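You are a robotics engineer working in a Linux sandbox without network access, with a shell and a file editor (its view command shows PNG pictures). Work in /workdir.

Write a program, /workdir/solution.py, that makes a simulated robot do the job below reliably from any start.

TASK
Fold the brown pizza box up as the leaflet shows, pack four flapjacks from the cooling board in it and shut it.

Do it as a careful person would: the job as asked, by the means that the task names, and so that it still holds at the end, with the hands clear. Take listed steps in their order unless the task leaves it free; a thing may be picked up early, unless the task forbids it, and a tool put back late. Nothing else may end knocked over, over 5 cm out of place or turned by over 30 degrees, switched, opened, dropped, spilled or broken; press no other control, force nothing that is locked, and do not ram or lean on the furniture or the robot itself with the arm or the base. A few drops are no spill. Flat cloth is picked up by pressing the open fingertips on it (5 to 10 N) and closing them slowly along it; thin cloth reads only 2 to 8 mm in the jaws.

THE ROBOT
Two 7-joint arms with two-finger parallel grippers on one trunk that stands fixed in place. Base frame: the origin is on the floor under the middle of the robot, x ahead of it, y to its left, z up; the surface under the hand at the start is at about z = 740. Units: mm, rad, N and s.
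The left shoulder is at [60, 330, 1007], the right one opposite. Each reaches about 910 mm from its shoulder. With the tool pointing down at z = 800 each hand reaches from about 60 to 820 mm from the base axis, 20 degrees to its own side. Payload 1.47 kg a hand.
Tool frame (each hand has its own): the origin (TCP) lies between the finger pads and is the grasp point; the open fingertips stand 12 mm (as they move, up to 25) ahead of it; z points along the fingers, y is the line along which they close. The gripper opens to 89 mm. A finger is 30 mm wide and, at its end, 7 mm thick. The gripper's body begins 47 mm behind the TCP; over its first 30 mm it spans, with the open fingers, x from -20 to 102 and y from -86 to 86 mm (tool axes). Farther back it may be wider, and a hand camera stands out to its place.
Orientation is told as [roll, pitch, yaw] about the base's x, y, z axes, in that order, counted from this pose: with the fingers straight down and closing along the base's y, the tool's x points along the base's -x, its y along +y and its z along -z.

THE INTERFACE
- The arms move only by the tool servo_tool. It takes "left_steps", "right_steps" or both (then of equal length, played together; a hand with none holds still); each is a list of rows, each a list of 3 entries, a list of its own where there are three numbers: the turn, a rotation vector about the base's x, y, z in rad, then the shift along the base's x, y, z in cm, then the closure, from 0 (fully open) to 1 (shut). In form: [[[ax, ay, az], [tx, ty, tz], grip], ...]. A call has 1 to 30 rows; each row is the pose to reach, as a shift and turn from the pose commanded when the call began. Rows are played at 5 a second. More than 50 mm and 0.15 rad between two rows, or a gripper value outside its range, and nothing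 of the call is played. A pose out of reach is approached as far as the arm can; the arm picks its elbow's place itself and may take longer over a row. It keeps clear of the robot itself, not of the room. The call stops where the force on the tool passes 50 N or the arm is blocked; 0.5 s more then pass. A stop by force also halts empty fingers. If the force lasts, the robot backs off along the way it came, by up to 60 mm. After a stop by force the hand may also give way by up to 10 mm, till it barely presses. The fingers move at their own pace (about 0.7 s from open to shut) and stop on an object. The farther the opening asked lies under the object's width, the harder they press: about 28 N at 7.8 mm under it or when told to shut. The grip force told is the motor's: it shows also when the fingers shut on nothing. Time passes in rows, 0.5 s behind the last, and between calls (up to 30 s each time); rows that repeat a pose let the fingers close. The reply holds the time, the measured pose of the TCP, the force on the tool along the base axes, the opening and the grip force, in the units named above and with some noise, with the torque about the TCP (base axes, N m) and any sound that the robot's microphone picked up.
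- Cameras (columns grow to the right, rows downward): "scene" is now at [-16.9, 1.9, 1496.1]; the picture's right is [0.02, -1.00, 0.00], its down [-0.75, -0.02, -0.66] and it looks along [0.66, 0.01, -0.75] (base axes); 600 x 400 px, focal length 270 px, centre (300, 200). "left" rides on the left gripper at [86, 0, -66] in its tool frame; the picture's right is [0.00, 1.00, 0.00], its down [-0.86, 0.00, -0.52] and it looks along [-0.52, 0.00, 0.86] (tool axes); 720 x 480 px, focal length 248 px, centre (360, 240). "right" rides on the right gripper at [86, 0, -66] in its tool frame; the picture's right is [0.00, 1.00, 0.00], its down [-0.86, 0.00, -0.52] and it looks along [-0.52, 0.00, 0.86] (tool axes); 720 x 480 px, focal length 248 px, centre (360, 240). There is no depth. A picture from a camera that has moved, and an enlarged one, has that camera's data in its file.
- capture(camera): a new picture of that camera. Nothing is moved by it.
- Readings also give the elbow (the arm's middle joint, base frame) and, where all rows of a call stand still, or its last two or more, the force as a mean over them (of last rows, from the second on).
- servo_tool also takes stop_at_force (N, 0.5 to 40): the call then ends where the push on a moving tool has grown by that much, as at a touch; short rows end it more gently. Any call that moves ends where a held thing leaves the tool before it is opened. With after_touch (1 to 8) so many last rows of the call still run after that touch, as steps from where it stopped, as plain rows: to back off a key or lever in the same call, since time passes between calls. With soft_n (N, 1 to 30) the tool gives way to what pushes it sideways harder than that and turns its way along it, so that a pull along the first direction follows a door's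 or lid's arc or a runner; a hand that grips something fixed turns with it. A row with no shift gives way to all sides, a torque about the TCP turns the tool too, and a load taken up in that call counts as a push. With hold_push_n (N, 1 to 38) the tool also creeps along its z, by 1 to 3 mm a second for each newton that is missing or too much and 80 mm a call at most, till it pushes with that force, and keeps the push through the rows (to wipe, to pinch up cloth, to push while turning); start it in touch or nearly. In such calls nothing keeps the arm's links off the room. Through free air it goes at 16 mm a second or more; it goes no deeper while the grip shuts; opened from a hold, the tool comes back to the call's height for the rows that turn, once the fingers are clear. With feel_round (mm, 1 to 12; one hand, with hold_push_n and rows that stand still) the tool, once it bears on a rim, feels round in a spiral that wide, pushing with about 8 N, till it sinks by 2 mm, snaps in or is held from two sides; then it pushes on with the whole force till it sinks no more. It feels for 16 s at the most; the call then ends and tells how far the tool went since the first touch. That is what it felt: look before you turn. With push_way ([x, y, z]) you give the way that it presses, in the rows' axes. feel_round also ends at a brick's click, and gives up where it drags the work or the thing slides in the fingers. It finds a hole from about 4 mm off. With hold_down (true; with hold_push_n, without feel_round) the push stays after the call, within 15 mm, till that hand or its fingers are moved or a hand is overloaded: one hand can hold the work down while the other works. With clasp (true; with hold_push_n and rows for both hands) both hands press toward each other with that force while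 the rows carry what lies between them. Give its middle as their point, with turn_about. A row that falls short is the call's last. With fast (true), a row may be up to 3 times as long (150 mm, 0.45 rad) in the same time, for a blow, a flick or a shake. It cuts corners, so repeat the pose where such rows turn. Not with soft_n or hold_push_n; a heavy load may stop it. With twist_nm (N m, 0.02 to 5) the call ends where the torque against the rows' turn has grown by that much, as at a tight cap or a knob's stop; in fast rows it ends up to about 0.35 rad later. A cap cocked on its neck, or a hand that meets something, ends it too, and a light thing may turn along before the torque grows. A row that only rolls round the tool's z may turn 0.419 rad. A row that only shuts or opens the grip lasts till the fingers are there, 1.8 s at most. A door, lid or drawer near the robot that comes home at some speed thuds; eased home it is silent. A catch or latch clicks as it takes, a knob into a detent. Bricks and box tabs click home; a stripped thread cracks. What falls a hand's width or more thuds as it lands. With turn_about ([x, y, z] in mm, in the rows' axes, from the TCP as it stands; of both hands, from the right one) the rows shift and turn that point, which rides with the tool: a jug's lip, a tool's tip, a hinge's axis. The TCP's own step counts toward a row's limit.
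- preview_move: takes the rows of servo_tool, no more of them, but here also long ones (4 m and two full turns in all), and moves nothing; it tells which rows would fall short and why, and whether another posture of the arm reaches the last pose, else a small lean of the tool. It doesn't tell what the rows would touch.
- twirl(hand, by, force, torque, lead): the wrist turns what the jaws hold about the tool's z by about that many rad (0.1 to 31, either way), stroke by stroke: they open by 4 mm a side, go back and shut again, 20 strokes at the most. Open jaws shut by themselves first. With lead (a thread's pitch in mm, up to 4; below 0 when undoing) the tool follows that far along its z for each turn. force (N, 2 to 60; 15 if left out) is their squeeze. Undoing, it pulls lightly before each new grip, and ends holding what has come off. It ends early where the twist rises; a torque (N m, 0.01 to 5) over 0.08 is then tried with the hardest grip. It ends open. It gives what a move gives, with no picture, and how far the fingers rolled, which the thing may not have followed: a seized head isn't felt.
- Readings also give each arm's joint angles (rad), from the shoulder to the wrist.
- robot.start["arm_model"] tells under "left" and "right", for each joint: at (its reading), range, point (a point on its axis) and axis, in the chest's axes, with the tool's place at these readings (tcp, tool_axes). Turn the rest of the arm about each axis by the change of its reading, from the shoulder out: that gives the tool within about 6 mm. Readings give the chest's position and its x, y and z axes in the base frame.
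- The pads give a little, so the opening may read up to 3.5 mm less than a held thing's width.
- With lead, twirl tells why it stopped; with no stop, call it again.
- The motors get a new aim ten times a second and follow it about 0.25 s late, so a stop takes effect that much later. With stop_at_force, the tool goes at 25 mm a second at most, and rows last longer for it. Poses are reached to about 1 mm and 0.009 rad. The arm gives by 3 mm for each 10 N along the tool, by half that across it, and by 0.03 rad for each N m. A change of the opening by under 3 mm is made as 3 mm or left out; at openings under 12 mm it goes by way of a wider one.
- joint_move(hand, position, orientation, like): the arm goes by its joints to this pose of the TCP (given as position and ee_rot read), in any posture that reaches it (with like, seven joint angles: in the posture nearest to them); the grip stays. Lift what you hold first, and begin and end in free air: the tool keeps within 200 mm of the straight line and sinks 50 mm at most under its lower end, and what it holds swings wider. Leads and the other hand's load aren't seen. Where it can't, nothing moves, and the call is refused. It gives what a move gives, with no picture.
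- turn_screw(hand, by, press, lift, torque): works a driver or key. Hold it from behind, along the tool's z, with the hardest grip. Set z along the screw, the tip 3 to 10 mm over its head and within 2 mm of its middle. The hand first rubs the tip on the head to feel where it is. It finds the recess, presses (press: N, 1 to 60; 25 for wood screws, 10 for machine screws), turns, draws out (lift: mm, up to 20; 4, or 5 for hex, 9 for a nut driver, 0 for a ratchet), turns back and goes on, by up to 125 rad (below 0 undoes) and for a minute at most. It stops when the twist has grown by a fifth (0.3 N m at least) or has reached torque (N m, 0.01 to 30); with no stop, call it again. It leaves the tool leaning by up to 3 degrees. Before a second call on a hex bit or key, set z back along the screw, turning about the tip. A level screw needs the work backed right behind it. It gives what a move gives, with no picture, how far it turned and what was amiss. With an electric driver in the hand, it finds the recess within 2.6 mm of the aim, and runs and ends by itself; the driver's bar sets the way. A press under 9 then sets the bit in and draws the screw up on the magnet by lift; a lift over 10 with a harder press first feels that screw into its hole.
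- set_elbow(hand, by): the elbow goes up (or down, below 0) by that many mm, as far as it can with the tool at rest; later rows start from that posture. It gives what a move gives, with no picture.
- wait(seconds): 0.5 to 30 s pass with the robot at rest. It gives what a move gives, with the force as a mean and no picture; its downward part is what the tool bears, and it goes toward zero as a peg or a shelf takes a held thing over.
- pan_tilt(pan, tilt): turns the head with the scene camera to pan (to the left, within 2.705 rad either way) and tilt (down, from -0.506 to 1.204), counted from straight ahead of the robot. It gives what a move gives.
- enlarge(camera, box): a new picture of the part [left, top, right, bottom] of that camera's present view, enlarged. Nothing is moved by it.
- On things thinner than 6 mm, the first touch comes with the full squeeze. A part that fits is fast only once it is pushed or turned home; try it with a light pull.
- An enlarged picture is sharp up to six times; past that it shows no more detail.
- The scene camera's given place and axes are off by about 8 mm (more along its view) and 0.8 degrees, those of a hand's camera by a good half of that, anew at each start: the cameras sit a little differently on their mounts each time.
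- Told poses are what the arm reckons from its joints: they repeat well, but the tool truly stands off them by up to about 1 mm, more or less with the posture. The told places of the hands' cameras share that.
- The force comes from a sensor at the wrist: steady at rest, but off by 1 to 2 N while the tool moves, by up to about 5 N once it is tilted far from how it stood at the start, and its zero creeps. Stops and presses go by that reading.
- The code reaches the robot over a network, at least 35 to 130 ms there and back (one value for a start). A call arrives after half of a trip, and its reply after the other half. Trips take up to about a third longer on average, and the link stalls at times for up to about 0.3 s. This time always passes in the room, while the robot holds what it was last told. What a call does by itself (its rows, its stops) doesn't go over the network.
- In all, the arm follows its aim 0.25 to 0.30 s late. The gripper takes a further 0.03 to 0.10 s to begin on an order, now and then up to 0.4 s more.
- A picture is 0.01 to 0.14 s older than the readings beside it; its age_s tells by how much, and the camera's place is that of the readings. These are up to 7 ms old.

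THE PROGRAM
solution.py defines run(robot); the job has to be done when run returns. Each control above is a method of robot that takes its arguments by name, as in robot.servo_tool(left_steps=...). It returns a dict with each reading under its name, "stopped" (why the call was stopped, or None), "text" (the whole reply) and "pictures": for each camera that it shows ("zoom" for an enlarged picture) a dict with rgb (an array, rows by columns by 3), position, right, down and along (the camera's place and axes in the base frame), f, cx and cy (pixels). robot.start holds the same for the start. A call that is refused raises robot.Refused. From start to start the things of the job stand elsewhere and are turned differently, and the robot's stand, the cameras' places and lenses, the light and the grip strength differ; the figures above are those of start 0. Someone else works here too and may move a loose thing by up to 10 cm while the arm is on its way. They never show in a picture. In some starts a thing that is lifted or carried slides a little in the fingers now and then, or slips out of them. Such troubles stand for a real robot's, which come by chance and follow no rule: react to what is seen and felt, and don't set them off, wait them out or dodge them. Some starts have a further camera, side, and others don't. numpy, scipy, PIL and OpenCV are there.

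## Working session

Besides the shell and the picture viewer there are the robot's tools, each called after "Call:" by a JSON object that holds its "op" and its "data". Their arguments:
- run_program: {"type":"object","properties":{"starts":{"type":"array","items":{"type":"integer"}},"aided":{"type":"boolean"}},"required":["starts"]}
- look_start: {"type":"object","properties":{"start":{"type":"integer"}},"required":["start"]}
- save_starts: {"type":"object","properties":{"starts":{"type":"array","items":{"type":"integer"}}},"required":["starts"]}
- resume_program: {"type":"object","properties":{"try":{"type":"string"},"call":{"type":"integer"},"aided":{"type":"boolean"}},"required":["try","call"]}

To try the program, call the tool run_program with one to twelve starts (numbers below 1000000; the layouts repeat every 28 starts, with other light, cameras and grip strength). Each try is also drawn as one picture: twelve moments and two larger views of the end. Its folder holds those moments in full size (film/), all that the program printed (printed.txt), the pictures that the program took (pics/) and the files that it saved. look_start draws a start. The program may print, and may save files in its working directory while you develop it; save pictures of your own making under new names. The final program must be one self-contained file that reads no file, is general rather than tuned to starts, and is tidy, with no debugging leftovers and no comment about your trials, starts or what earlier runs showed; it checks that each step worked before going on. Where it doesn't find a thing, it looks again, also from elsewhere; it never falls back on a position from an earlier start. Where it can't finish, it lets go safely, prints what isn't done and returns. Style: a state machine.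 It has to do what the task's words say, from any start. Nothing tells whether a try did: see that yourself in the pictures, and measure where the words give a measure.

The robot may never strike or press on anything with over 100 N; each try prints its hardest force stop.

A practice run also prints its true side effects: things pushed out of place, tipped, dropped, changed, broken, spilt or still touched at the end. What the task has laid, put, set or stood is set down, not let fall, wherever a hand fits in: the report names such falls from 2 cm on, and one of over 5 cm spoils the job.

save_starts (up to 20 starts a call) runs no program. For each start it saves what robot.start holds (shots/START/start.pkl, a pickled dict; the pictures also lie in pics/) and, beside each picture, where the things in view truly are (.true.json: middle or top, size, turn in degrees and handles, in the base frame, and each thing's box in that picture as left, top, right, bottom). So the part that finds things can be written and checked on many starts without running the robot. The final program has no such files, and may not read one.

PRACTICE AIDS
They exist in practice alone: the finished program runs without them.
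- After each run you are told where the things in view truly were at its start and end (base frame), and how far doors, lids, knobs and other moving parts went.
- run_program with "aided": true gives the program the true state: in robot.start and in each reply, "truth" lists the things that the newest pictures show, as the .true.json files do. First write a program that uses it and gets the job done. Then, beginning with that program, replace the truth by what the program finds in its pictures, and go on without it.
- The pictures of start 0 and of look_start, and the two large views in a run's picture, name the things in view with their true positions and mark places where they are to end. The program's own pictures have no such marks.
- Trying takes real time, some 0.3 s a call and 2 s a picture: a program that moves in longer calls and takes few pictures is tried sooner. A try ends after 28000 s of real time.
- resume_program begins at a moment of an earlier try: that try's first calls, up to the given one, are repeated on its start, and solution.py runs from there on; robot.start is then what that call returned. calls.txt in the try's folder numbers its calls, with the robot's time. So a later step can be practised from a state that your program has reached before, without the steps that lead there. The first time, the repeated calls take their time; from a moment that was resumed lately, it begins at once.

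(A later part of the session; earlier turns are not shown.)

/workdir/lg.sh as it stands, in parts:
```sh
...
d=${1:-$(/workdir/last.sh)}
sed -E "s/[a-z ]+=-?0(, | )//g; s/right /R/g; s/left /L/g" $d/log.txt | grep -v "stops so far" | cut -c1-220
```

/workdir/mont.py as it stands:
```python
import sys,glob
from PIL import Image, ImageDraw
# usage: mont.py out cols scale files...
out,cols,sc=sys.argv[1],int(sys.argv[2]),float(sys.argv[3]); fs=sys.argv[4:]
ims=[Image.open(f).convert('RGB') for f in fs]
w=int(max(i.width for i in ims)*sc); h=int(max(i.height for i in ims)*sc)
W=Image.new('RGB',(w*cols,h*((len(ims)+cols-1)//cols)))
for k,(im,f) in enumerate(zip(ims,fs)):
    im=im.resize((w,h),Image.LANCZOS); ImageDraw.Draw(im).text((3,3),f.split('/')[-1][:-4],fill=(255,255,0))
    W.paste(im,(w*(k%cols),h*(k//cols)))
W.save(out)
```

```bash
cd /workdir; cat dev/e17.py dev/e18.py | cut -c1-200; sed -E "s/[a-z ]+=-?0(, | )//g; s/(right|left) (side|front ear|back ear)=[0-9-]+,? //g; s/(front wall|wall top|inner wall)=[0-9-]+,? //g" runs/059_start6/log.txt | cut -c1-150; sed -E "s/[a-z ]+=-?0(, | )//g; s/(right|left) (side|front ear|back ear)=[0-9-]+,? //g; s/(front wall|wall top|inner wall)=[0-9-]+,? //g" runs/058_start6/log.txt | grep -v '^$' | cut -c1-150
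```

```text
def run(robot):
    b = begin(robot)
    g = close_lid(b, 22)
    for a in (60, 70, 80, 90):
        b.go(right=[g(90, a, 55 - a / 2, n=4)] + [(None,)] * 2, v=10); sh(b, a, 'right'); print(b.extra()); look(b)
        if b.last['stopped']: return
    for n in (3, 6, 10, 16, 24):
        b.go(right=[(None,)] * 8, hold_push_n=n, hold_down=True, push_way=[0, 0, -1]); sh(b, n, 'right'); print(b.extra()); look(b)
    for k in range(3):
        release(b, 'right', 10); sh(b, 'off', 'right'); print(b.extra()); look(b)
def run(robot):
    b = begin(robot)
    Rl = b.RB @ tool(-90, -90, 20)
    press(b, 'left', 0, 152, Rl, 50, 30); peek(b, 'right')
    flatten(b, (-77.3, 222), 180, 90, ('left lid wing', 'lid', 'back wall'), 180)
    flatten(b, (77.3, 222), 0, 90, ('right lid wing', 'lid', 'back wall'), 180)
    release(b, 'left', 60); look(b)
    b.go(right=[(b.B(0, 330, 160), b.RB @ tool(180), 0)])
    press(b, 'left', 20, 170, b.RB @ tool(-90, -90, 25), 0, 37, bias=(0, 4)); peek(b, 'right')
    K = ('lid flap', 'lid', 'back wall')
    crack(b, (-25, 267.7), 90, 180, 39.8, K)
    flatten(b, (0, 267.7), 90, 180, K, 125, w=45)
    release(b, 'left', 60); look(b)
    shift_box2(b)
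    b.go(left=[(b.B(0, -20, 150), b.RB @ tool(-90, -90, 25), 1)], w=0.14)
    press(b, 'left', -30, -20, b.RB @ tool(-90, -90, 25), 0, 20); look(b)
    b.go(right=[(b.B(60, 280, 150), b.RB @ tool(-130))], w=0.14)
    raise_lid(b)
    release(b, 'left', 70); look(b)
    b.go(right=[(b.B(60, 300, 250), b.RB @ tool(180), 0)], w=0.14)
    b.go(left=[(V(640, 135, 1000), tool(-90), 0)])
    T = sorted(jacks(b), key=lambda t: t['centre'][0]); print(T)
    for t, (x, y) in zip(T, ((31, 30), (-31, 30), (31, -26))):
        pack(b, t, x, y); look(b)
def shift_box2(b):
    b.go(left=[(b.B(0, 0, 150), b.RB @ tool(180))], w=0.14)
    shift_box(b, (520, -80), 180)
     right back ear=81,| [524.0, -133.0, 742.0] -167.0 0
pinch t=198 tip [  0.3 -72.9  29.3] w 9.5 F [0.3 0.2 0.2] other [-0.9  0.2  0.4]
     right front ear=90,| [520.0, -77.0, 757.0] -180.0 12
     front wall=90,lid=-1, right side=89,| [520.0, -77.0, 757.0] -180.0 12
     lid flap=2, lid=11, right side=89,| [521.0, -79.0, 743.0] -180.0 1
up t=211 tip [  0.5  73.7 170. ] w 0.0 F [-2.1  0.5  0.5] other [ 0.2 -0.6  0. ]
     lid flap=1, lid=87, right side=89,| [521.0, -79.0, 743.0] -180.0 1
     lid flap=1, | [521.0, -79.0, 742.0] -180.0 0
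flat t=223 tip [  0.8 260.   10.5] w 0.0 F [-1.4  0.1  0.6] other [0.7 0.4 0.1]
     lid flap=1, lid=2, right side=89,| [521.0, -79.0, 742.0] -180.0 0
     back wall=2 | [521.0, -79.0, 742.0] -180.0 0
     lid flap=1, lid=1, right side=89,| [521.0, -79.0, 742.0] -180.0 0
     lid flap=1, lid=1, left side=89,| [521.0, -79.0, 744.0] -180.0 2
     lid flap=1, lid=1,back wall=2 | [521.0, -79.0, 744.0] -180.0 2
hold t=464 tip [  0.3 -74.   29. ] w 9.5 F [ 0.4  0.1 -0.7] other [-0.3  0.  -0.1]
     lid flap=70, back wall=23 | [518.0, -78.0, 742.0] -179.0 0
up t=474 tip [  0.4  29.  160.8] w 0.0 F [-2.8  0.6  0.7] other [ 0.8 -1.  -0.3]
     lid flap=70, lid=24, left lid wing=100, right lid wing=90, back wall=90 | [518.0, -78.0, 742.0] -179.0 0
     lid flap=70, lid=9, left lid wing=100, right lid wing=90, | [518.0, -78.0, 742.0] -179.0 0
     lid flap=70, lid=9, left lid wing=100, right lid wing=90, back wall=41 | [518.0, -78.0, 741.0] -179.0 0
     lid flap=70, lid=9, left lid wing=100, right lid wing=90, | [518.0, -78.0, 741.0] -179.0 0
     lid=9, lid flap=70, left lid wing=100, right lid wing=90, | [518.0, -78.0, 741.0] -179.0 0
in t=486 tip [ 0.5 60.5 78.3] w 88.7 F [-2.6  1.1  1. ] other [ 0.5 -1.2 -0.9]
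     lid=24, back wall=90, left lid wing=100, right lid wing=90, | [518.0, -75.0, 744.0] -179.0 2
68 t=489 tip [ 0.  40.5 60.9] w 88.4 F [-1.5  1.   1.1] other [ 0.5 -0.3 -0.5]
     lid=66, lid flap=70, back wall=90, left lid wing=100 | [518.0, -75.0, 741.0] -179.0 0
     lid=67, lid flap=70, back wall=90, left lid wing=100, right lid wing=90 | [518.0, -74.0, 741.0] -179.0 0
flap t=493 tip [  0.3 -64.9  64.3] w 0.0 F [-0.  -1.3 -0.5] other [-1.2  1.2  1.5]
     lid flap=102, lid=68, back wall=90, left lid wing=100, right lid wing=90 | [518.0, -75.0, 741.0] -179.0 0
73 t=495 tip [  0.3 -68.6  59. ] w 0.0 F [ 0.7 -1.2 -0.9] other [-0.9  1.2  2.4]
     lid flap=98, lid=72, back wall=90, left lid wing=100, right lid wing=90 | [518.0, -75.0, 741.0] -179.0 0
79 t=496 tip [  0.3 -70.8  56. ] w 0.0 F [0.6 0.3 0.1] other [-0.8  1.   1.6]
     lid flap=96, lid=78, back wall=90, left lid wing=100, right lid wing=90 | [518.0, -73.0, 741.0] -179.0 0
     lid=78, lid flap=96, back wall=90, left lid wing=100 | [518.0, -73.0, 741.0] -179.0 0
85 t=500 tip [ 0.1 35.  48.7] w 88.7 F [-0.5  0.7  1.3] other [ 0.9  0.2 -0.5]
     lid=87, lid flap=91, back wall=87, left lid wing=100 | [518.0, -69.0, 741.0] -179.0 0
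90 t=502 tip [-0.4 35.2 45.3] w 88.7 F [-0.4  1.1  1.6] other [ 0.6 -0.1 -0.4]
     lid=90, lid flap=90, back wall=89, left lid wing=99, right lid wing=90 | [518.0, -69.0, 741.0] -179.0 0
93 t=503 tip [ 0.6 34.3 42.9] w 88.7 F [0.  0.6 2. ] other [ 1.1 -0.1 -0.4]
     lid=92, lid flap=88, back wall=90, left lid wing=99, right lid wing=90 | [518.0, -69.0, 741.0] -179.0 0
     lid flap=86, lid=94, left lid wing=99, back wall=87, right lid wing=90, | [518.0, -69.0, 741.0] -179.0 0
     lid flap=86, lid=94, left lid wing=99, back wall=87, right lid wing=90, | [518.0, -69.0, 741.0] -179.0 0
```

View /tmp/m.png

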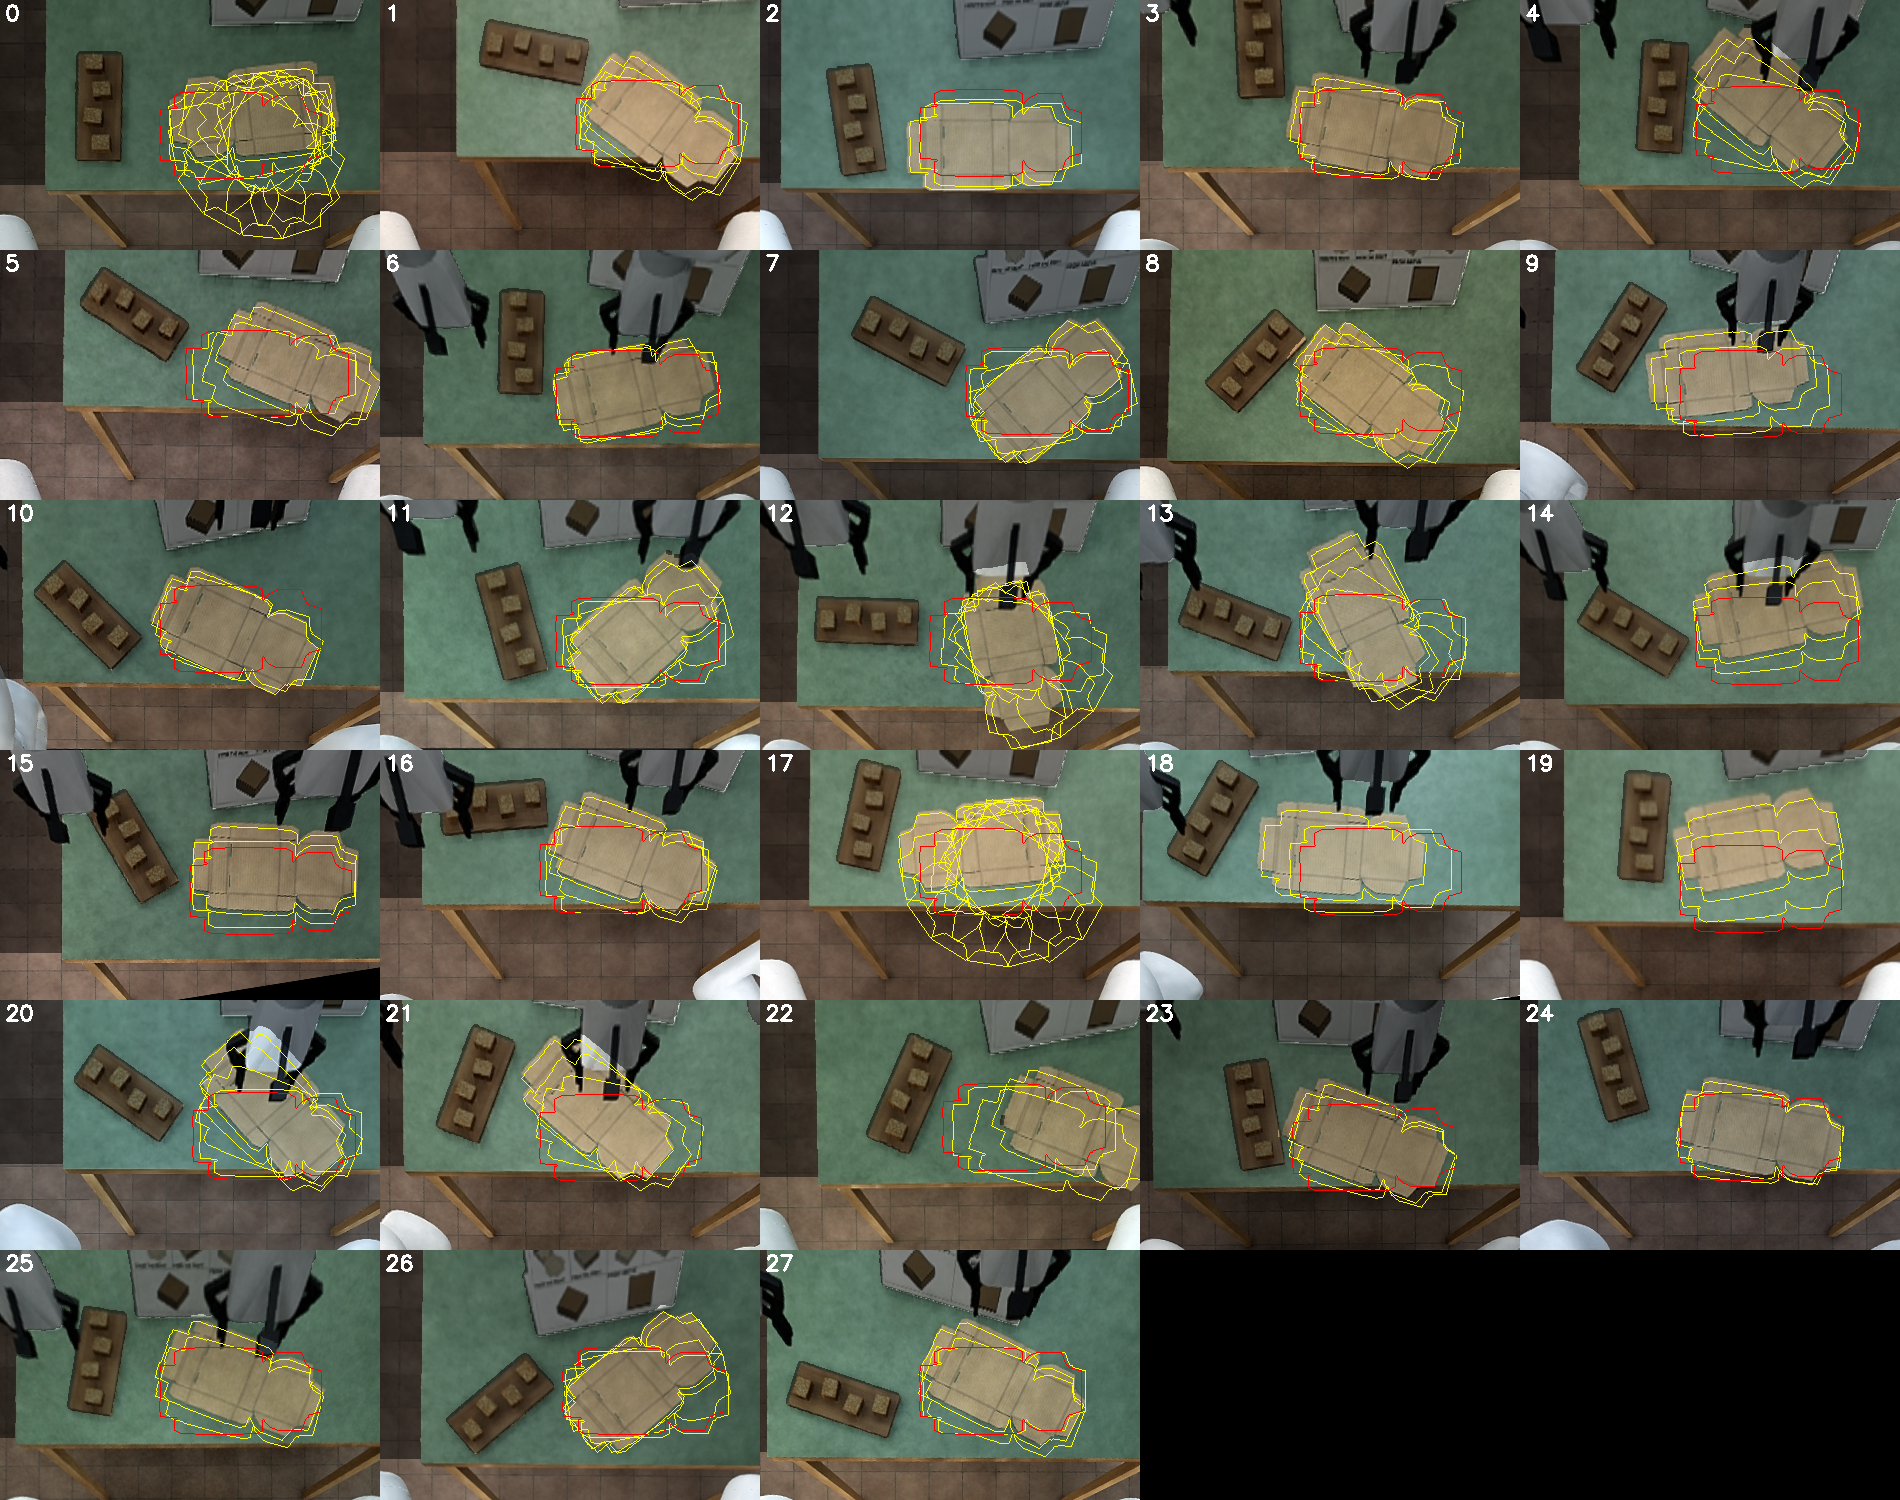

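```bash
cd /workdir; python3 mont.py /tmp/m.png 3 0.75 runs/060_start{8,12,24}/pics/027_left.png runs/060_start{8,12,24}/pics/029_left.png; ls -d runs/060*; cat runs/060_start8/pics/029_left.json
```

```text
runs/060_start0
runs/060_start1
runs/060_start12
runs/060_start17
runs/060_start22
runs/060_start24
runs/060_start26
runs/060_start5
runs/060_start7
runs/060_start8
{"position": [560.4, 266.2, 965.5], "right": [1.0, 0.0027, -0.0045], "down": [0.0046, -0.8564, 0.5163], "along": [-0.0024, -0.5163, -0.8564], "f": 247.7, "cx": 360.0, "cy": 240.0, "age_s": 0.048}Traceback (most recent call last):
  File "/workdir/mont.py", line 5, in <module>
    ims=[Image.open(f).convert('RGB') for f in fs]
         ~~~~~~~~~~^^^
    fp = builtins.open(filename, "rb")
FileNotFoundError: [Errno 2] No such file or directory: 'runs/060_start12/pics/027_left.png'
```

View /tmp/m.png

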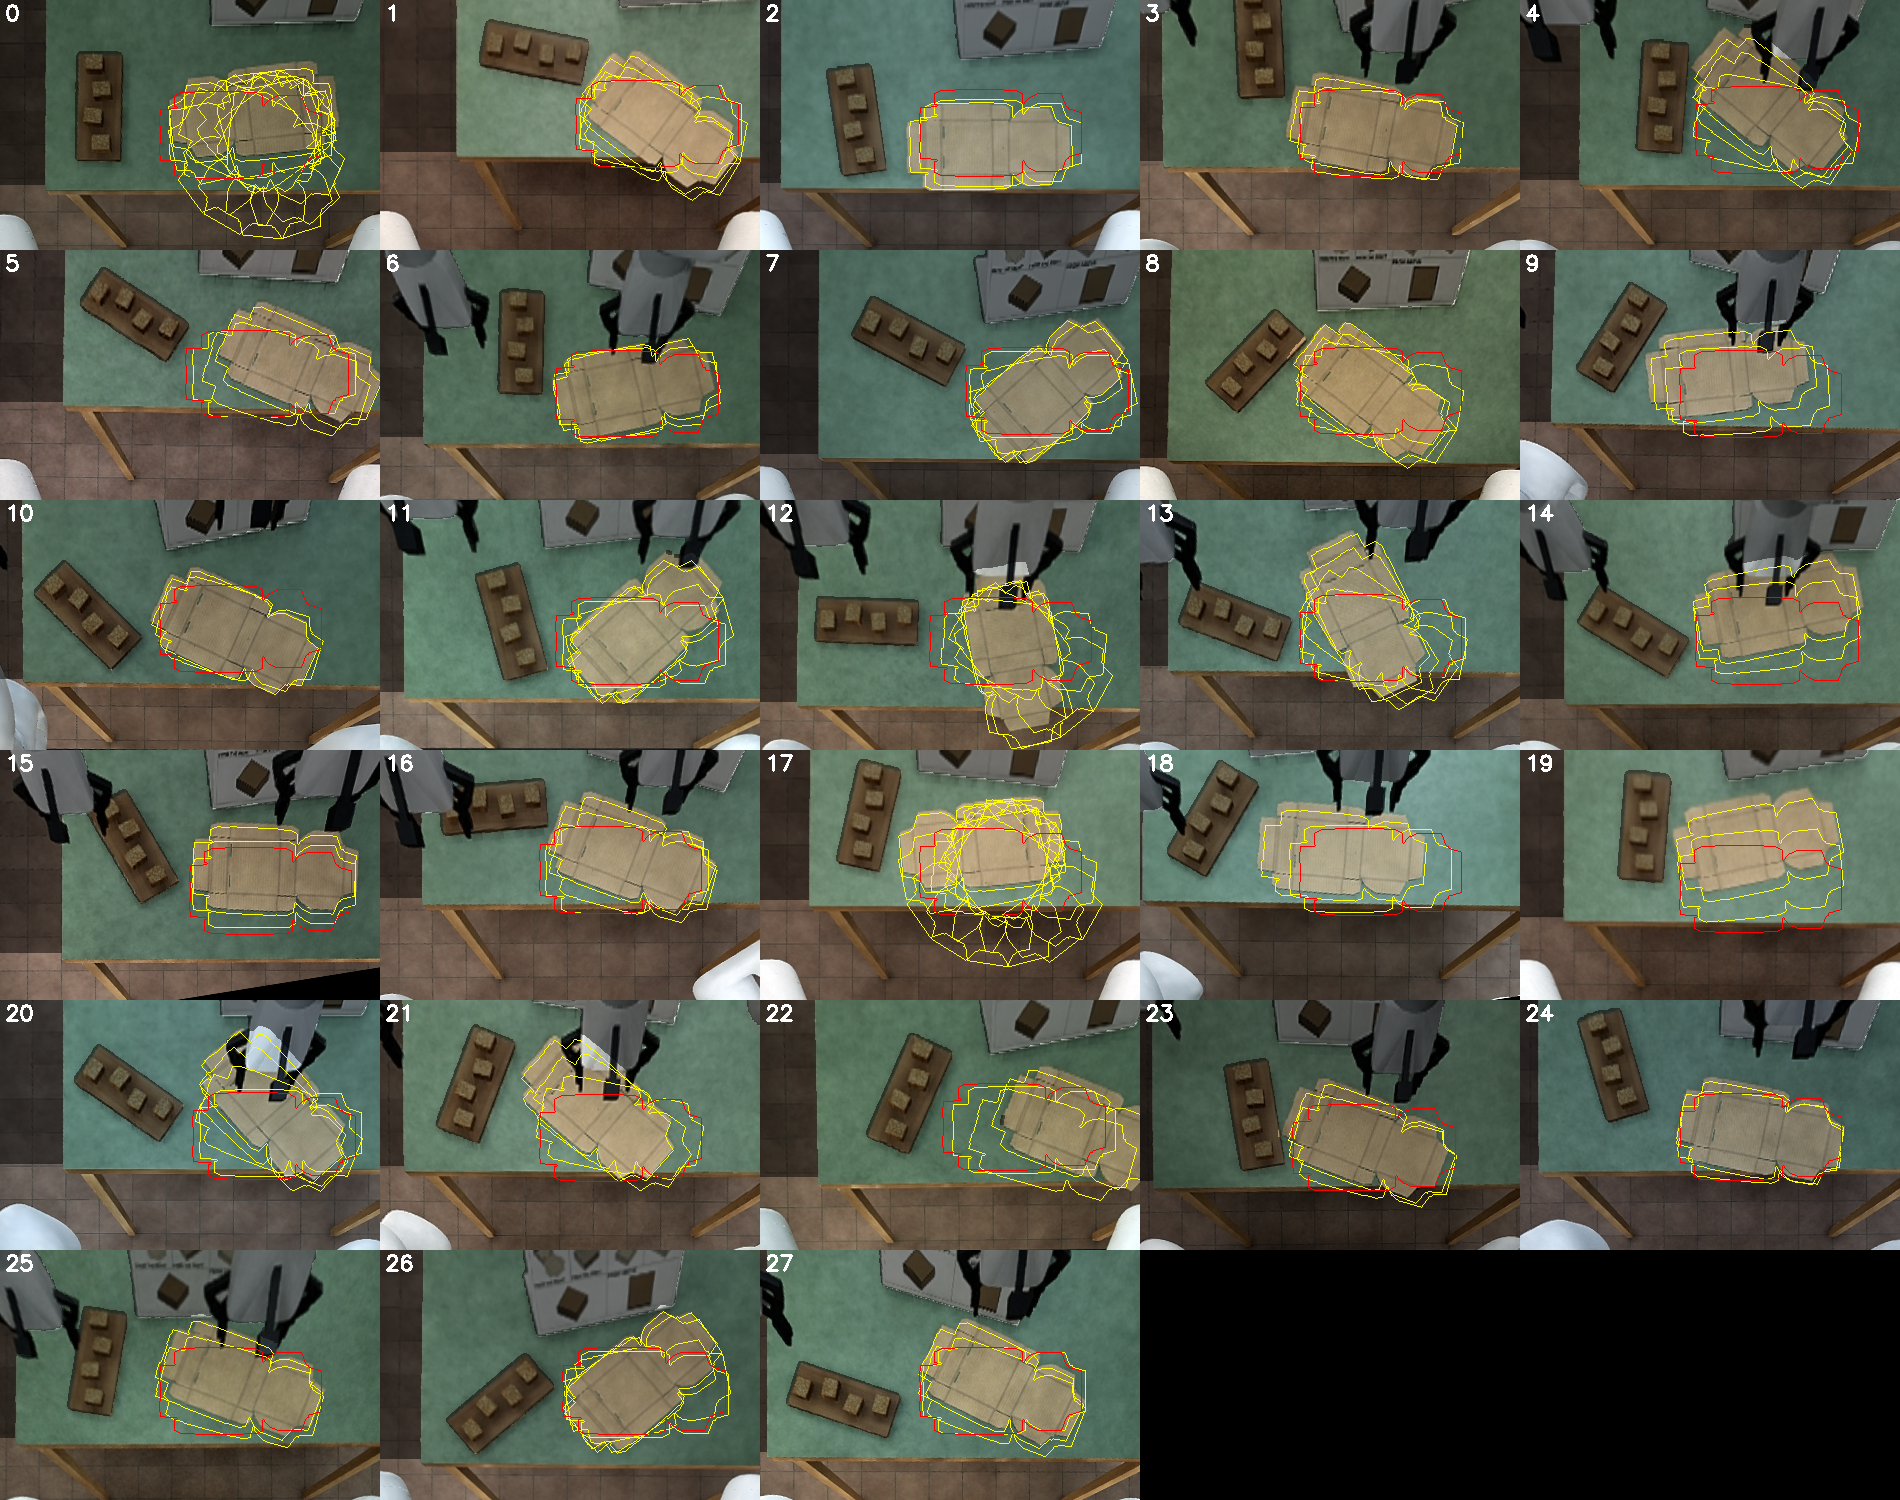

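```bash
cd /workdir; ls; wc -l src/*.py dev/*.py; cat b.sh res.sh; cat src/a_geom.py
```

```text
b.sh
col.py
dev
geom.py
last.sh
lay.py
lg.sh
log.txt
mk.sh
mont.py
ortho.py
pics
res.sh
runs
shots
solution.py
src
start0
summ.py
t_c.py
t_plan.py
t_search.py
topd.py
topd2.py
trace.txt
   161 src/a_geom.py
   240 src/b_vision.py
   189 src/c_arms.py
   100 src/d_plans.py
   265 src/e_job.py
    32 dev/e1.py
     5 dev/e10.py
     8 dev/e11.py
    22 dev/e12.py
     3 dev/e13.py
    12 dev/e14.py
    13 dev/e15.py
    24 dev/e16.py
    10 dev/e17.py
    27 dev/e18.py
    16 dev/e19.py
    34 dev/e2.py
     7 dev/e20.py
     4 dev/e21.py
     4 dev/e22.py
    21 dev/e3.py
    28 dev/e4.py
    14 dev/e5.py
    23 dev/e6.py
    25 dev/e7.py
    23 dev/e8.py
    28 dev/e9.py
    68 dev/harness.py
   152 dev/lib.py
     8 dev/r1.py
    19 dev/r2.py
    21 dev/r3.py
   704 dev/steps.py
  2310 total
#!/bin/bash
python3 - "$@" <<'P'
import sys,glob
s='\n\n\n'.join(open(f).read().strip('\n') for f in sorted(glob.glob('/workdir/src/[a-z]_*.py')))+'\n'
if len(sys.argv)>1: s+=open('/workdir/dev/harness.py').read()+''.join(open(f).read() for f in sys.argv[1:])
compile(s,'solution.py','exec'); open('/workdir/solution.py','w').write(s)
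P
#!/bin/bash
# res.sh TRY TAG devfiles... : build with the snapshot; prints the call to resume at
t=$1; tag=$2; shift 2
python3 - $t $tag <<'P'
import json,sys
n,b=json.load(open(f'/workdir/runs/{sys.argv[1]}/snaps.json'))[sys.argv[2]]
open('/tmp/snap.py','w').write(f"SNAP = ({sys.argv[2].split(':')[0]!r}, {b!r})\n"); print('resume',sys.argv[1],'call',n)
P
/workdir/b.sh "$@" /tmp/snap.py
"""Fold a flat pizza box up, pack four flapjacks in it and shut it.

Lengths are in mm, forces in N and angles in degrees unless a name says otherwise.
The box frame has its origin on the table under the middle of the base and y toward the lid.
The box is worked on with its lid to the robot's right, so that its +x side is the near one.
"""
import itertools
import math
import re
from collections import Counter, namedtuple
from enum import Enum

import cv2
import numpy as np
from scipy.optimize import least_squares
from scipy.spatial.transform import Rotation

TABLE = 740.0
UP = np.array([0.0, 0.0, 1.0])


class Trouble(Exception):
    """A step did not go as it should."""


# ---------------------------------------------------------------- geometry

def vec(*values):
    return np.array(values, float)


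def sin(angle):
    return math.sin(math.radians(angle))


def cos(angle):
    return math.cos(math.radians(angle))


def heading(direction):
    return math.degrees(math.atan2(direction[1], direction[0]))


def way(angle):
    return vec(cos(angle), sin(angle), 0)


def wrap(angle, period=360):
    return (angle + period / 2) % period - period / 2


def from_rotvec(rotvec):
    return Rotation.from_rotvec(rotvec).as_matrix()


def to_rotvec(matrix):
    return Rotation.from_matrix(matrix).as_rotvec()


def about(axis, angle):
    return from_rotvec(np.asarray(axis, float) * math.radians(angle))


# ---------------------------------------------------------------- the things

CARD = 3.0
SIDES = {'far': -1, 'near': 1}
NEAR, BACK, FAR, FRONT = 0, 90, 180, -90        # headings in the box frame
FLAPJACK = vec(52, 42, 18)
BOARD_HEIGHT = 10.0

Panel = namedtuple('Panel', 'parent crease out length outline')


def strip(half_a, y_a, half_b, y_b):
    return [(-half_a, y_a), (half_a, y_a), (half_b, y_b), (-half_b, y_b)]


def blank_panels():
    """The panels of the flat blank, parents first: a point of each crease and the way out from it."""
    panels = {
        'base': (None, (0, 76.5), (0, -1), 153, strip(81.5, -76.5, 81.5, 76.5)),
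        'front wall': ('base', (0, -76.5), (0, -1), 48.1, strip(82, -76.5, 82, -124.6)),
        'wall top': ('front wall', (0, -124.6), (0, -1), 6.9, strip(79, -124.6, 79, -131.5)),
        'inner wall': ('wall top', (0, -131.5), (0, -1), 46, strip(79, -131.5, 76, -177.5)),
        'back wall': (None, (0, 76.5), (0, 1), 48.1, strip(82, 76.5, 82, 124.6)),
        'lid': ('back wall', (0, 124.6), (0, 1), 143.1, strip(77.3, 124.6, 77.3, 267.7)),
        'flap': ('lid', (0, 267.7), (0, 1), 39.8, strip(72, 267.7, 60.7, 307.5)),
    }
    for name, s in SIDES.items():
        def mirrored(*points):
            return [(s * x, y) for x, y in points]
        side = f'{name} side'
        panels[side] = ('base', (s * 81.5, 0), (s, 0), 48.5,
                        mirrored((81.5, -73.3), (130, -73.3), (130, 73.3), (81.5, 73.3)))
        panels[f'{name} front ear'] = (side, (0, -73.3), (0, -1), 60.2, mirrored(
            (84.5, -73.3), (127.7, -73.3), (127.7, -113.5), (117.7, -133.5), (84.5, -133.5)))
        panels[f'{name} back ear'] = (side, (0, 73.3), (0, 1), 55.4, mirrored(
            (84.5, 73.3), (127.7, 73.3), (127.7, 108.7), (117.7, 128.7), (84.5, 128.7)))
        panels[f'{name} wing'] = ('lid', (s * 77.3, 0), (s, 0), 39.7, mirrored(
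            (77.3, 128.5), (93, 137), (106, 151), (117, 175), (117, 246), (77.3, 261)))
        panels[f'{name} tab'] = ('inner wall', (0, -177.5), (0, -1), 3,
                                 mirrored((28, -177.5), (61, -177.5), (59, -180.5), (30, -180.5)))
    return {name: Panel(parent, vec(*crease, CARD / 2), vec(*out, 0), length, vec(*outline))
            for name, (parent, crease, out, length, outline) in panels.items()}


PANELS = blank_panels()


def prism(outline, height):
    return np.array([(x, y, z) for z in (0, height) for x, y in outline])


class Thing:
    """Something made of convex pieces that stands at x, y and yaw; `values` holds all that can vary."""

    def __init__(self, **values):
        self.values = values

    def changed(self, **values):
        return type(self)(**{**self.values, **values})

    def __getitem__(self, name):
        return self.values.get(name, 0.0)

    @property
    def axes(self):
        return about(UP, self['yaw'])

    def world(self, points):
        return np.asarray(points, float) @ self.axes.T + vec(self['x'], self['y'], TABLE + self['z'])

    def corners(self):
        return np.vstack(list(self.pieces().values()))

    def local(self, points):
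        return (np.asarray(points, float) - self.world(vec(0, 0, 0))) @ self.axes


class Box(Thing):
    """The box. A panel's name gives the angle of its crease, 0 when flat; base and back wall count from the table."""

    def pieces(self):
        frames, pieces = {None: (self.axes, self.world(vec(0, 0, 0)))}, {}
        for name, panel in PANELS.items():
            axes, origin = frames[panel.parent]
            if self[name]:
                fold = about(np.cross(panel.out, UP), self[name])
                axes, origin = axes @ fold, origin + axes @ (panel.crease - fold @ panel.crease)
            frames[name] = axes, origin
            pieces[name] = prism(panel.outline, CARD) @ axes.T + origin
        return pieces


class Flapjack(Thing):
    def pieces(self):
        x, y = FLAPJACK[:2] / 2
        return {'flapjack': self.world(prism(strip(x, -y, x, y), FLAPJACK[2]))}
```

```bash
cd /workdir; cat src/b_vision.py
```

```text
# ---------------------------------------------------------------- vision

CARD_FROM_TABLE = vec(0.37, -0.07)      # step in (log red/green, log blue/green)
MAP_STEP = 3.0
MAP_ORIGIN = vec(180, -750)
MAP_SHAPE = (300, 480)


def map_points(height):
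    """The world points of the overhead map's cells at this height over the table."""
    cells = np.stack(np.meshgrid(*map(np.arange, MAP_SHAPE), indexing='ij'), -1)
    return np.dstack([MAP_ORIGIN + cells * MAP_STEP, np.full(MAP_SHAPE, TABLE + height)])


def map_cells(points):
    return (np.asarray(points)[..., :2] - MAP_ORIGIN) / MAP_STEP


def sample(image, pixels):
    """The image's values at these (column, row) places, 0 outside it."""
    grid = (np.asarray(pixels).reshape(-1, pixels.shape[-2], 2) - 0.5).astype(np.float32)
    values = cv2.remap(image, grid[..., 0], grid[..., 1], cv2.INTER_LINEAR)
    return values.reshape(pixels.shape[:-1] + image.shape[2:])


def fill_hulls(shape, outlines):
    mask = np.zeros(shape, np.uint8)
    for outline in outlines:
        hull = cv2.convexHull(np.clip(outline, -5000, 5000).astype(np.float32))
        cv2.fillConvexPoly(mask, np.round(hull * 16).astype(np.int32), 1, shift=4)
    return mask


class Camera:
    """What is learnt about one camera: how it sits on its mount and how it shows table and card."""

    def __init__(self, turn_doubt, shift_doubt):
        self.mount = np.zeros(7)        # turn, shift and the focal length's error in per cent
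        self.doubt = vec(*[turn_doubt] * 3, *[shift_doubt] * 3, 1.5)
        self.table = self.card = None

    def learn_colours(self, chroma, bright):
        a, b = chroma[::3, ::3].transpose(2, 0, 1)
        lit = bright[::3, ::3] > 35
        green = lit & (a < 0) & (b < 0) & (a + b < -0.22) & (b > -0.45)
        if green.mean() > 0.025:
            self.table = np.median(chroma[::3, ::3][green], 0)
        if self.table is None:
            raise Trouble('the table is not in view')
        guess = self.table + CARD_FROM_TABLE
        brown = lit & (np.hypot(a - guess[0], b - guess[1]) < 0.07)
        if brown.sum() > 500:
            self.card = np.median(chroma[::3, ::3][brown], 0)
        elif self.card is None:
            self.card = guess


class View:
    """A picture. `brown` runs from 0 on the table to 1 on card; `plain` marks pixels that are either."""

    def __init__(self, camera, picture):
        self.camera = camera
        self.position = vec(*picture['position'])
        self.axes = np.array([picture[k] for k in ('right', 'down', 'along')], float)
        self.f, self.middle = picture['f'], vec(picture['cx'], picture['cy'])
        rgb = cv2.GaussianBlur(np.asarray(picture['rgb'], np.float32), (0, 0), 0.7) + 4
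        self.shape = rgb.shape[:2]
        self.bright = rgb.mean(2)
        self.chroma = np.log(rgb[..., ::2] / rgb[..., 1:2])
        camera.learn_colours(self.chroma, self.bright)
        span = camera.card - camera.table
        self.brown = ((self.chroma[..., 0] - camera.table[0]) / span[0]).astype(np.float32)
        self.blue = (self.chroma[..., 1] - camera.table[1] - self.brown * span[1]).astype(np.float32)
        self.plain = ((abs(self.blue) < 0.08) & (self.bright > 22)).astype(np.float32)
        self.evidence = self.plain * np.clip(4 * self.brown - 2, -1, 1)

    def frame(self, mount):
        """The camera's true place and its axes as rows."""
        return self.position + mount[3:6] @ self.axes, from_rotvec(np.radians(mount[:3])) @ self.axes

    def project(self, points, mount=None):
        mount = self.camera.mount if mount is None else mount
        place, axes = self.frame(mount)
        local = (np.asarray(points) - place) @ axes.T
        return self.middle + self.f * (1 + mount[6] / 100) * local[..., :2] / np.maximum(local[..., 2:], 10)

    def scale(self, point):
        """Pixels to the millimetre at this point."""
        place, axes = self.frame(self.camera.mount)
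        return self.f / max((point - place) @ axes[2], 50)

    def overhead(self, image, height=CARD / 2):
        return sample(image, self.project(map_points(height)))

    def shadow(self, thing):
        """The part of the overhead map that the thing hides from this camera."""
        place = self.frame(self.camera.mount)[0]
        outlines = [place + (p - place) * ((TABLE + CARD / 2 - place[2]) / (p[:, 2:] - place[2]))
                    for p in thing.pieces().values()]
        return fill_hulls(MAP_SHAPE, [map_cells(p)[:, ::-1] for p in outlines])

    def silhouette(self, thing):
        return fill_hulls(self.shape, [self.project(p) - 0.5 for p in thing.pieces().values()])


def search(view, box, yaws):
    """Where on the table the box's outline suits the view best, and how well (1 at most)."""
    evidence = view.overhead(view.evidence)
    margin = 130
    padded = cv2.copyMakeBorder(evidence, *[margin] * 4, cv2.BORDER_CONSTANT, value=0)
    best = -math.inf, box
    for yaw in yaws:
        trial = box.changed(x=620.0, y=-100.0, yaw=float(yaw))
        inside = view.shadow(trial)
        around = cv2.dilate(inside, np.ones((11, 11), np.uint8))
        column, row, width, height = cv2.boundingRect(around)
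        template = (2.0 * inside - around).astype(np.float32)[row:row + height, column:column + width]
        _, score, _, at = cv2.minMaxLoc(cv2.matchTemplate(padded, template, cv2.TM_CCORR))
        score /= around.sum()
        if score > best[0]:
            best = score, trial.changed(x=trial['x'] + (at[1] - margin - row) * MAP_STEP,
                                        y=trial['y'] + (at[0] - margin - column) * MAP_STEP)
    return best[1], best[0]


class Outline:
    """Points on a thing's outline in a view, each with the card-to-table edge found within reach of it."""

    def __init__(self, view, thing, reach):
        self.view = view
        corners = thing.corners()
        self.scale = view.scale(corners.mean(0))
        ends, shares, normals = self.spread(thing)
        self.ends, self.shares, self.normals = ends, shares, normals
        pixels = view.project(self.points(corners))
        gap = max(3.0, 1.5 * self.scale)
        mask = view.silhouette(thing).astype(np.float32)
        free = sum(sample(mask, pixels + k * gap * normals) for k in (0.7, 1.2, 1.8)) < 0.3
        offsets = np.arange(-math.ceil(reach * self.scale + gap), math.ceil(reach * self.scale + gap) + 1)
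        across = pixels[:, None] + offsets[:, None] * normals[:, None]
        brown, plain = sample(view.brown, across), sample(view.plain, across) > 0.9
        k, middle = int(round(gap)), len(offsets) // 2
        here, beyond = brown[:, k:-k - 1], brown[:, k + 1:-k]
        edge = ((here >= 0.5) & (beyond < 0.5) & (brown[:, :-2 * k - 1] > 0.7) & (brown[:, 2 * k + 1:] < 0.3)
                & plain[:, :-2 * k - 1] & plain[:, 2 * k + 1:])
        where = offsets[k:-k - 1] + (here - 0.5) / np.maximum(here - beyond, 1e-3)
        where = np.where(edge, where, np.inf)
        offset = where[np.arange(len(where)), np.argmin(abs(where), 1)]
        found = free & np.isfinite(offset)
        self.seen = int((free & plain[:, middle - k] & plain[:, middle + k]).sum())
        self.matched = int((found & (abs(offset) < 1 + self.scale)).sum())
        self.ends, self.shares, self.normals = ends[found], shares[found], normals[found]
        self.targets = pixels[found] + offset[found, None] * normals[found]

    def spread(self, thing):
        """Points along every piece's hull, as pairs of corners with a share, and their outward normals."""
        ends, shares, normals, first = [], [], [], 0
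        for piece in thing.pieces().values():
            pixels = self.view.project(piece)
            hull = cv2.convexHull(pixels.astype(np.float32), returnPoints=False)[:, 0]
            for a, b in zip(hull, np.roll(hull, -1)):
                along, length = pixels[b] - pixels[a], np.linalg.norm(piece[b] - piece[a])
                if length < 12 or np.linalg.norm(along) < 6:
                    continue
                normal = vec(along[1], -along[0]) / np.linalg.norm(along)
                normal *= np.sign(normal @ (pixels[a] - pixels.mean(0)))
                for share in np.linspace(4, length - 4, int(length / 4)) / length:
                    ends.append((first + a, first + b))
                    shares.append(share)
                    normals.append(normal)
            first += len(piece)
        return np.array(ends), np.array(shares)[:, None], np.array(normals)

    def points(self, corners):
        return corners[self.ends[:, 0]] * (1 - self.shares) + corners[self.ends[:, 1]] * self.shares

    def misses(self, corners, mount=None):
        """How far each point lies from its edge, in mm."""
        pixels = self.view.project(self.points(corners), mount)
        return ((pixels - self.targets) * self.normals).sum(1) / self.scale


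def fit(views, box, folds=(), cameras=(), reaches=(14, 6, 3)):
    """Fit the box's place, the named folds and the mounts of these cameras to the outlines in the views.

    Returns the box and the outlines that it then has.
    """
    names = ['x', 'y', 'yaw', *folds]
    for reach in reaches:
        outlines = [Outline(view, box, reach) for view in views]
        start = vec(*[box[name] for name in names])

        def unpack(numbers):
            mounts = dict(zip(cameras, numbers[len(names):].reshape(-1, 7)))
            return box.changed(**dict(zip(names, numbers))), mounts

        def misses(numbers):
            trial, mounts = unpack(numbers)
            corners = trial.corners()
            return np.concatenate([outline.misses(corners, mounts.get(outline.view.camera)) for outline in outlines]
                                  + [(numbers[:len(names)] - start) / 15]
                                  + [mount / camera.doubt for camera, mount in mounts.items()])

        result = least_squares(misses, np.concatenate([start, *[camera.mount for camera in cameras]]),
                               loss='cauchy', f_scale=reach / 5, x_scale='jac', max_nfev=15)
        box, mounts = unpack(result.x)
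        for camera, mount in mounts.items():
            camera.mount = mount
    return box, [Outline(view, box, reaches[-1]) for view in views]


def agree(outlines):
    """Whether the model lies on the edges that the views show."""
    matched, seen = sum(o.matched for o in outlines), sum(o.seen for o in outlines)
    return matched >= 50 and matched >= 0.55 * seen


class Room:
    """The table's near edge and how far each place on the table is from everything but the box."""

    def __init__(self, view, box):
        evidence = view.overhead(view.evidence, 0)
        green = cv2.morphologyEx((evidence < -0.5).astype(np.uint8), cv2.MORPH_OPEN, np.ones((3, 3), np.uint8))
        hidden = cv2.dilate(view.shadow(box), np.ones((5, 5), np.uint8))
        nearest = [np.argmax(column) for column in green.T if column.sum() > 40]
        if len(nearest) < 60:
            raise Trouble("the table's edge is not in view")
        row = int(np.percentile(nearest, 30))
        self.edge = MAP_ORIGIN[0] + (row - 0.5) * MAP_STEP
        taken = (1 - (green | hidden)).astype(np.uint8)
        taken[:row + 4] = 0
        taken = cv2.morphologyEx(taken, cv2.MORPH_OPEN, np.ones((4, 4), np.uint8))
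        self.distance = cv2.distanceTransform(1 - taken, cv2.DIST_L2, 5) * MAP_STEP
        self.distance -= cv2.distanceTransform(taken, cv2.DIST_L2, 5) * MAP_STEP

    def clearance(self, points):
        cells = np.clip(np.round(map_cells(points)).astype(int), 0, np.array(MAP_SHAPE) - 1)
        return self.distance[cells[..., 0], cells[..., 1]]
```

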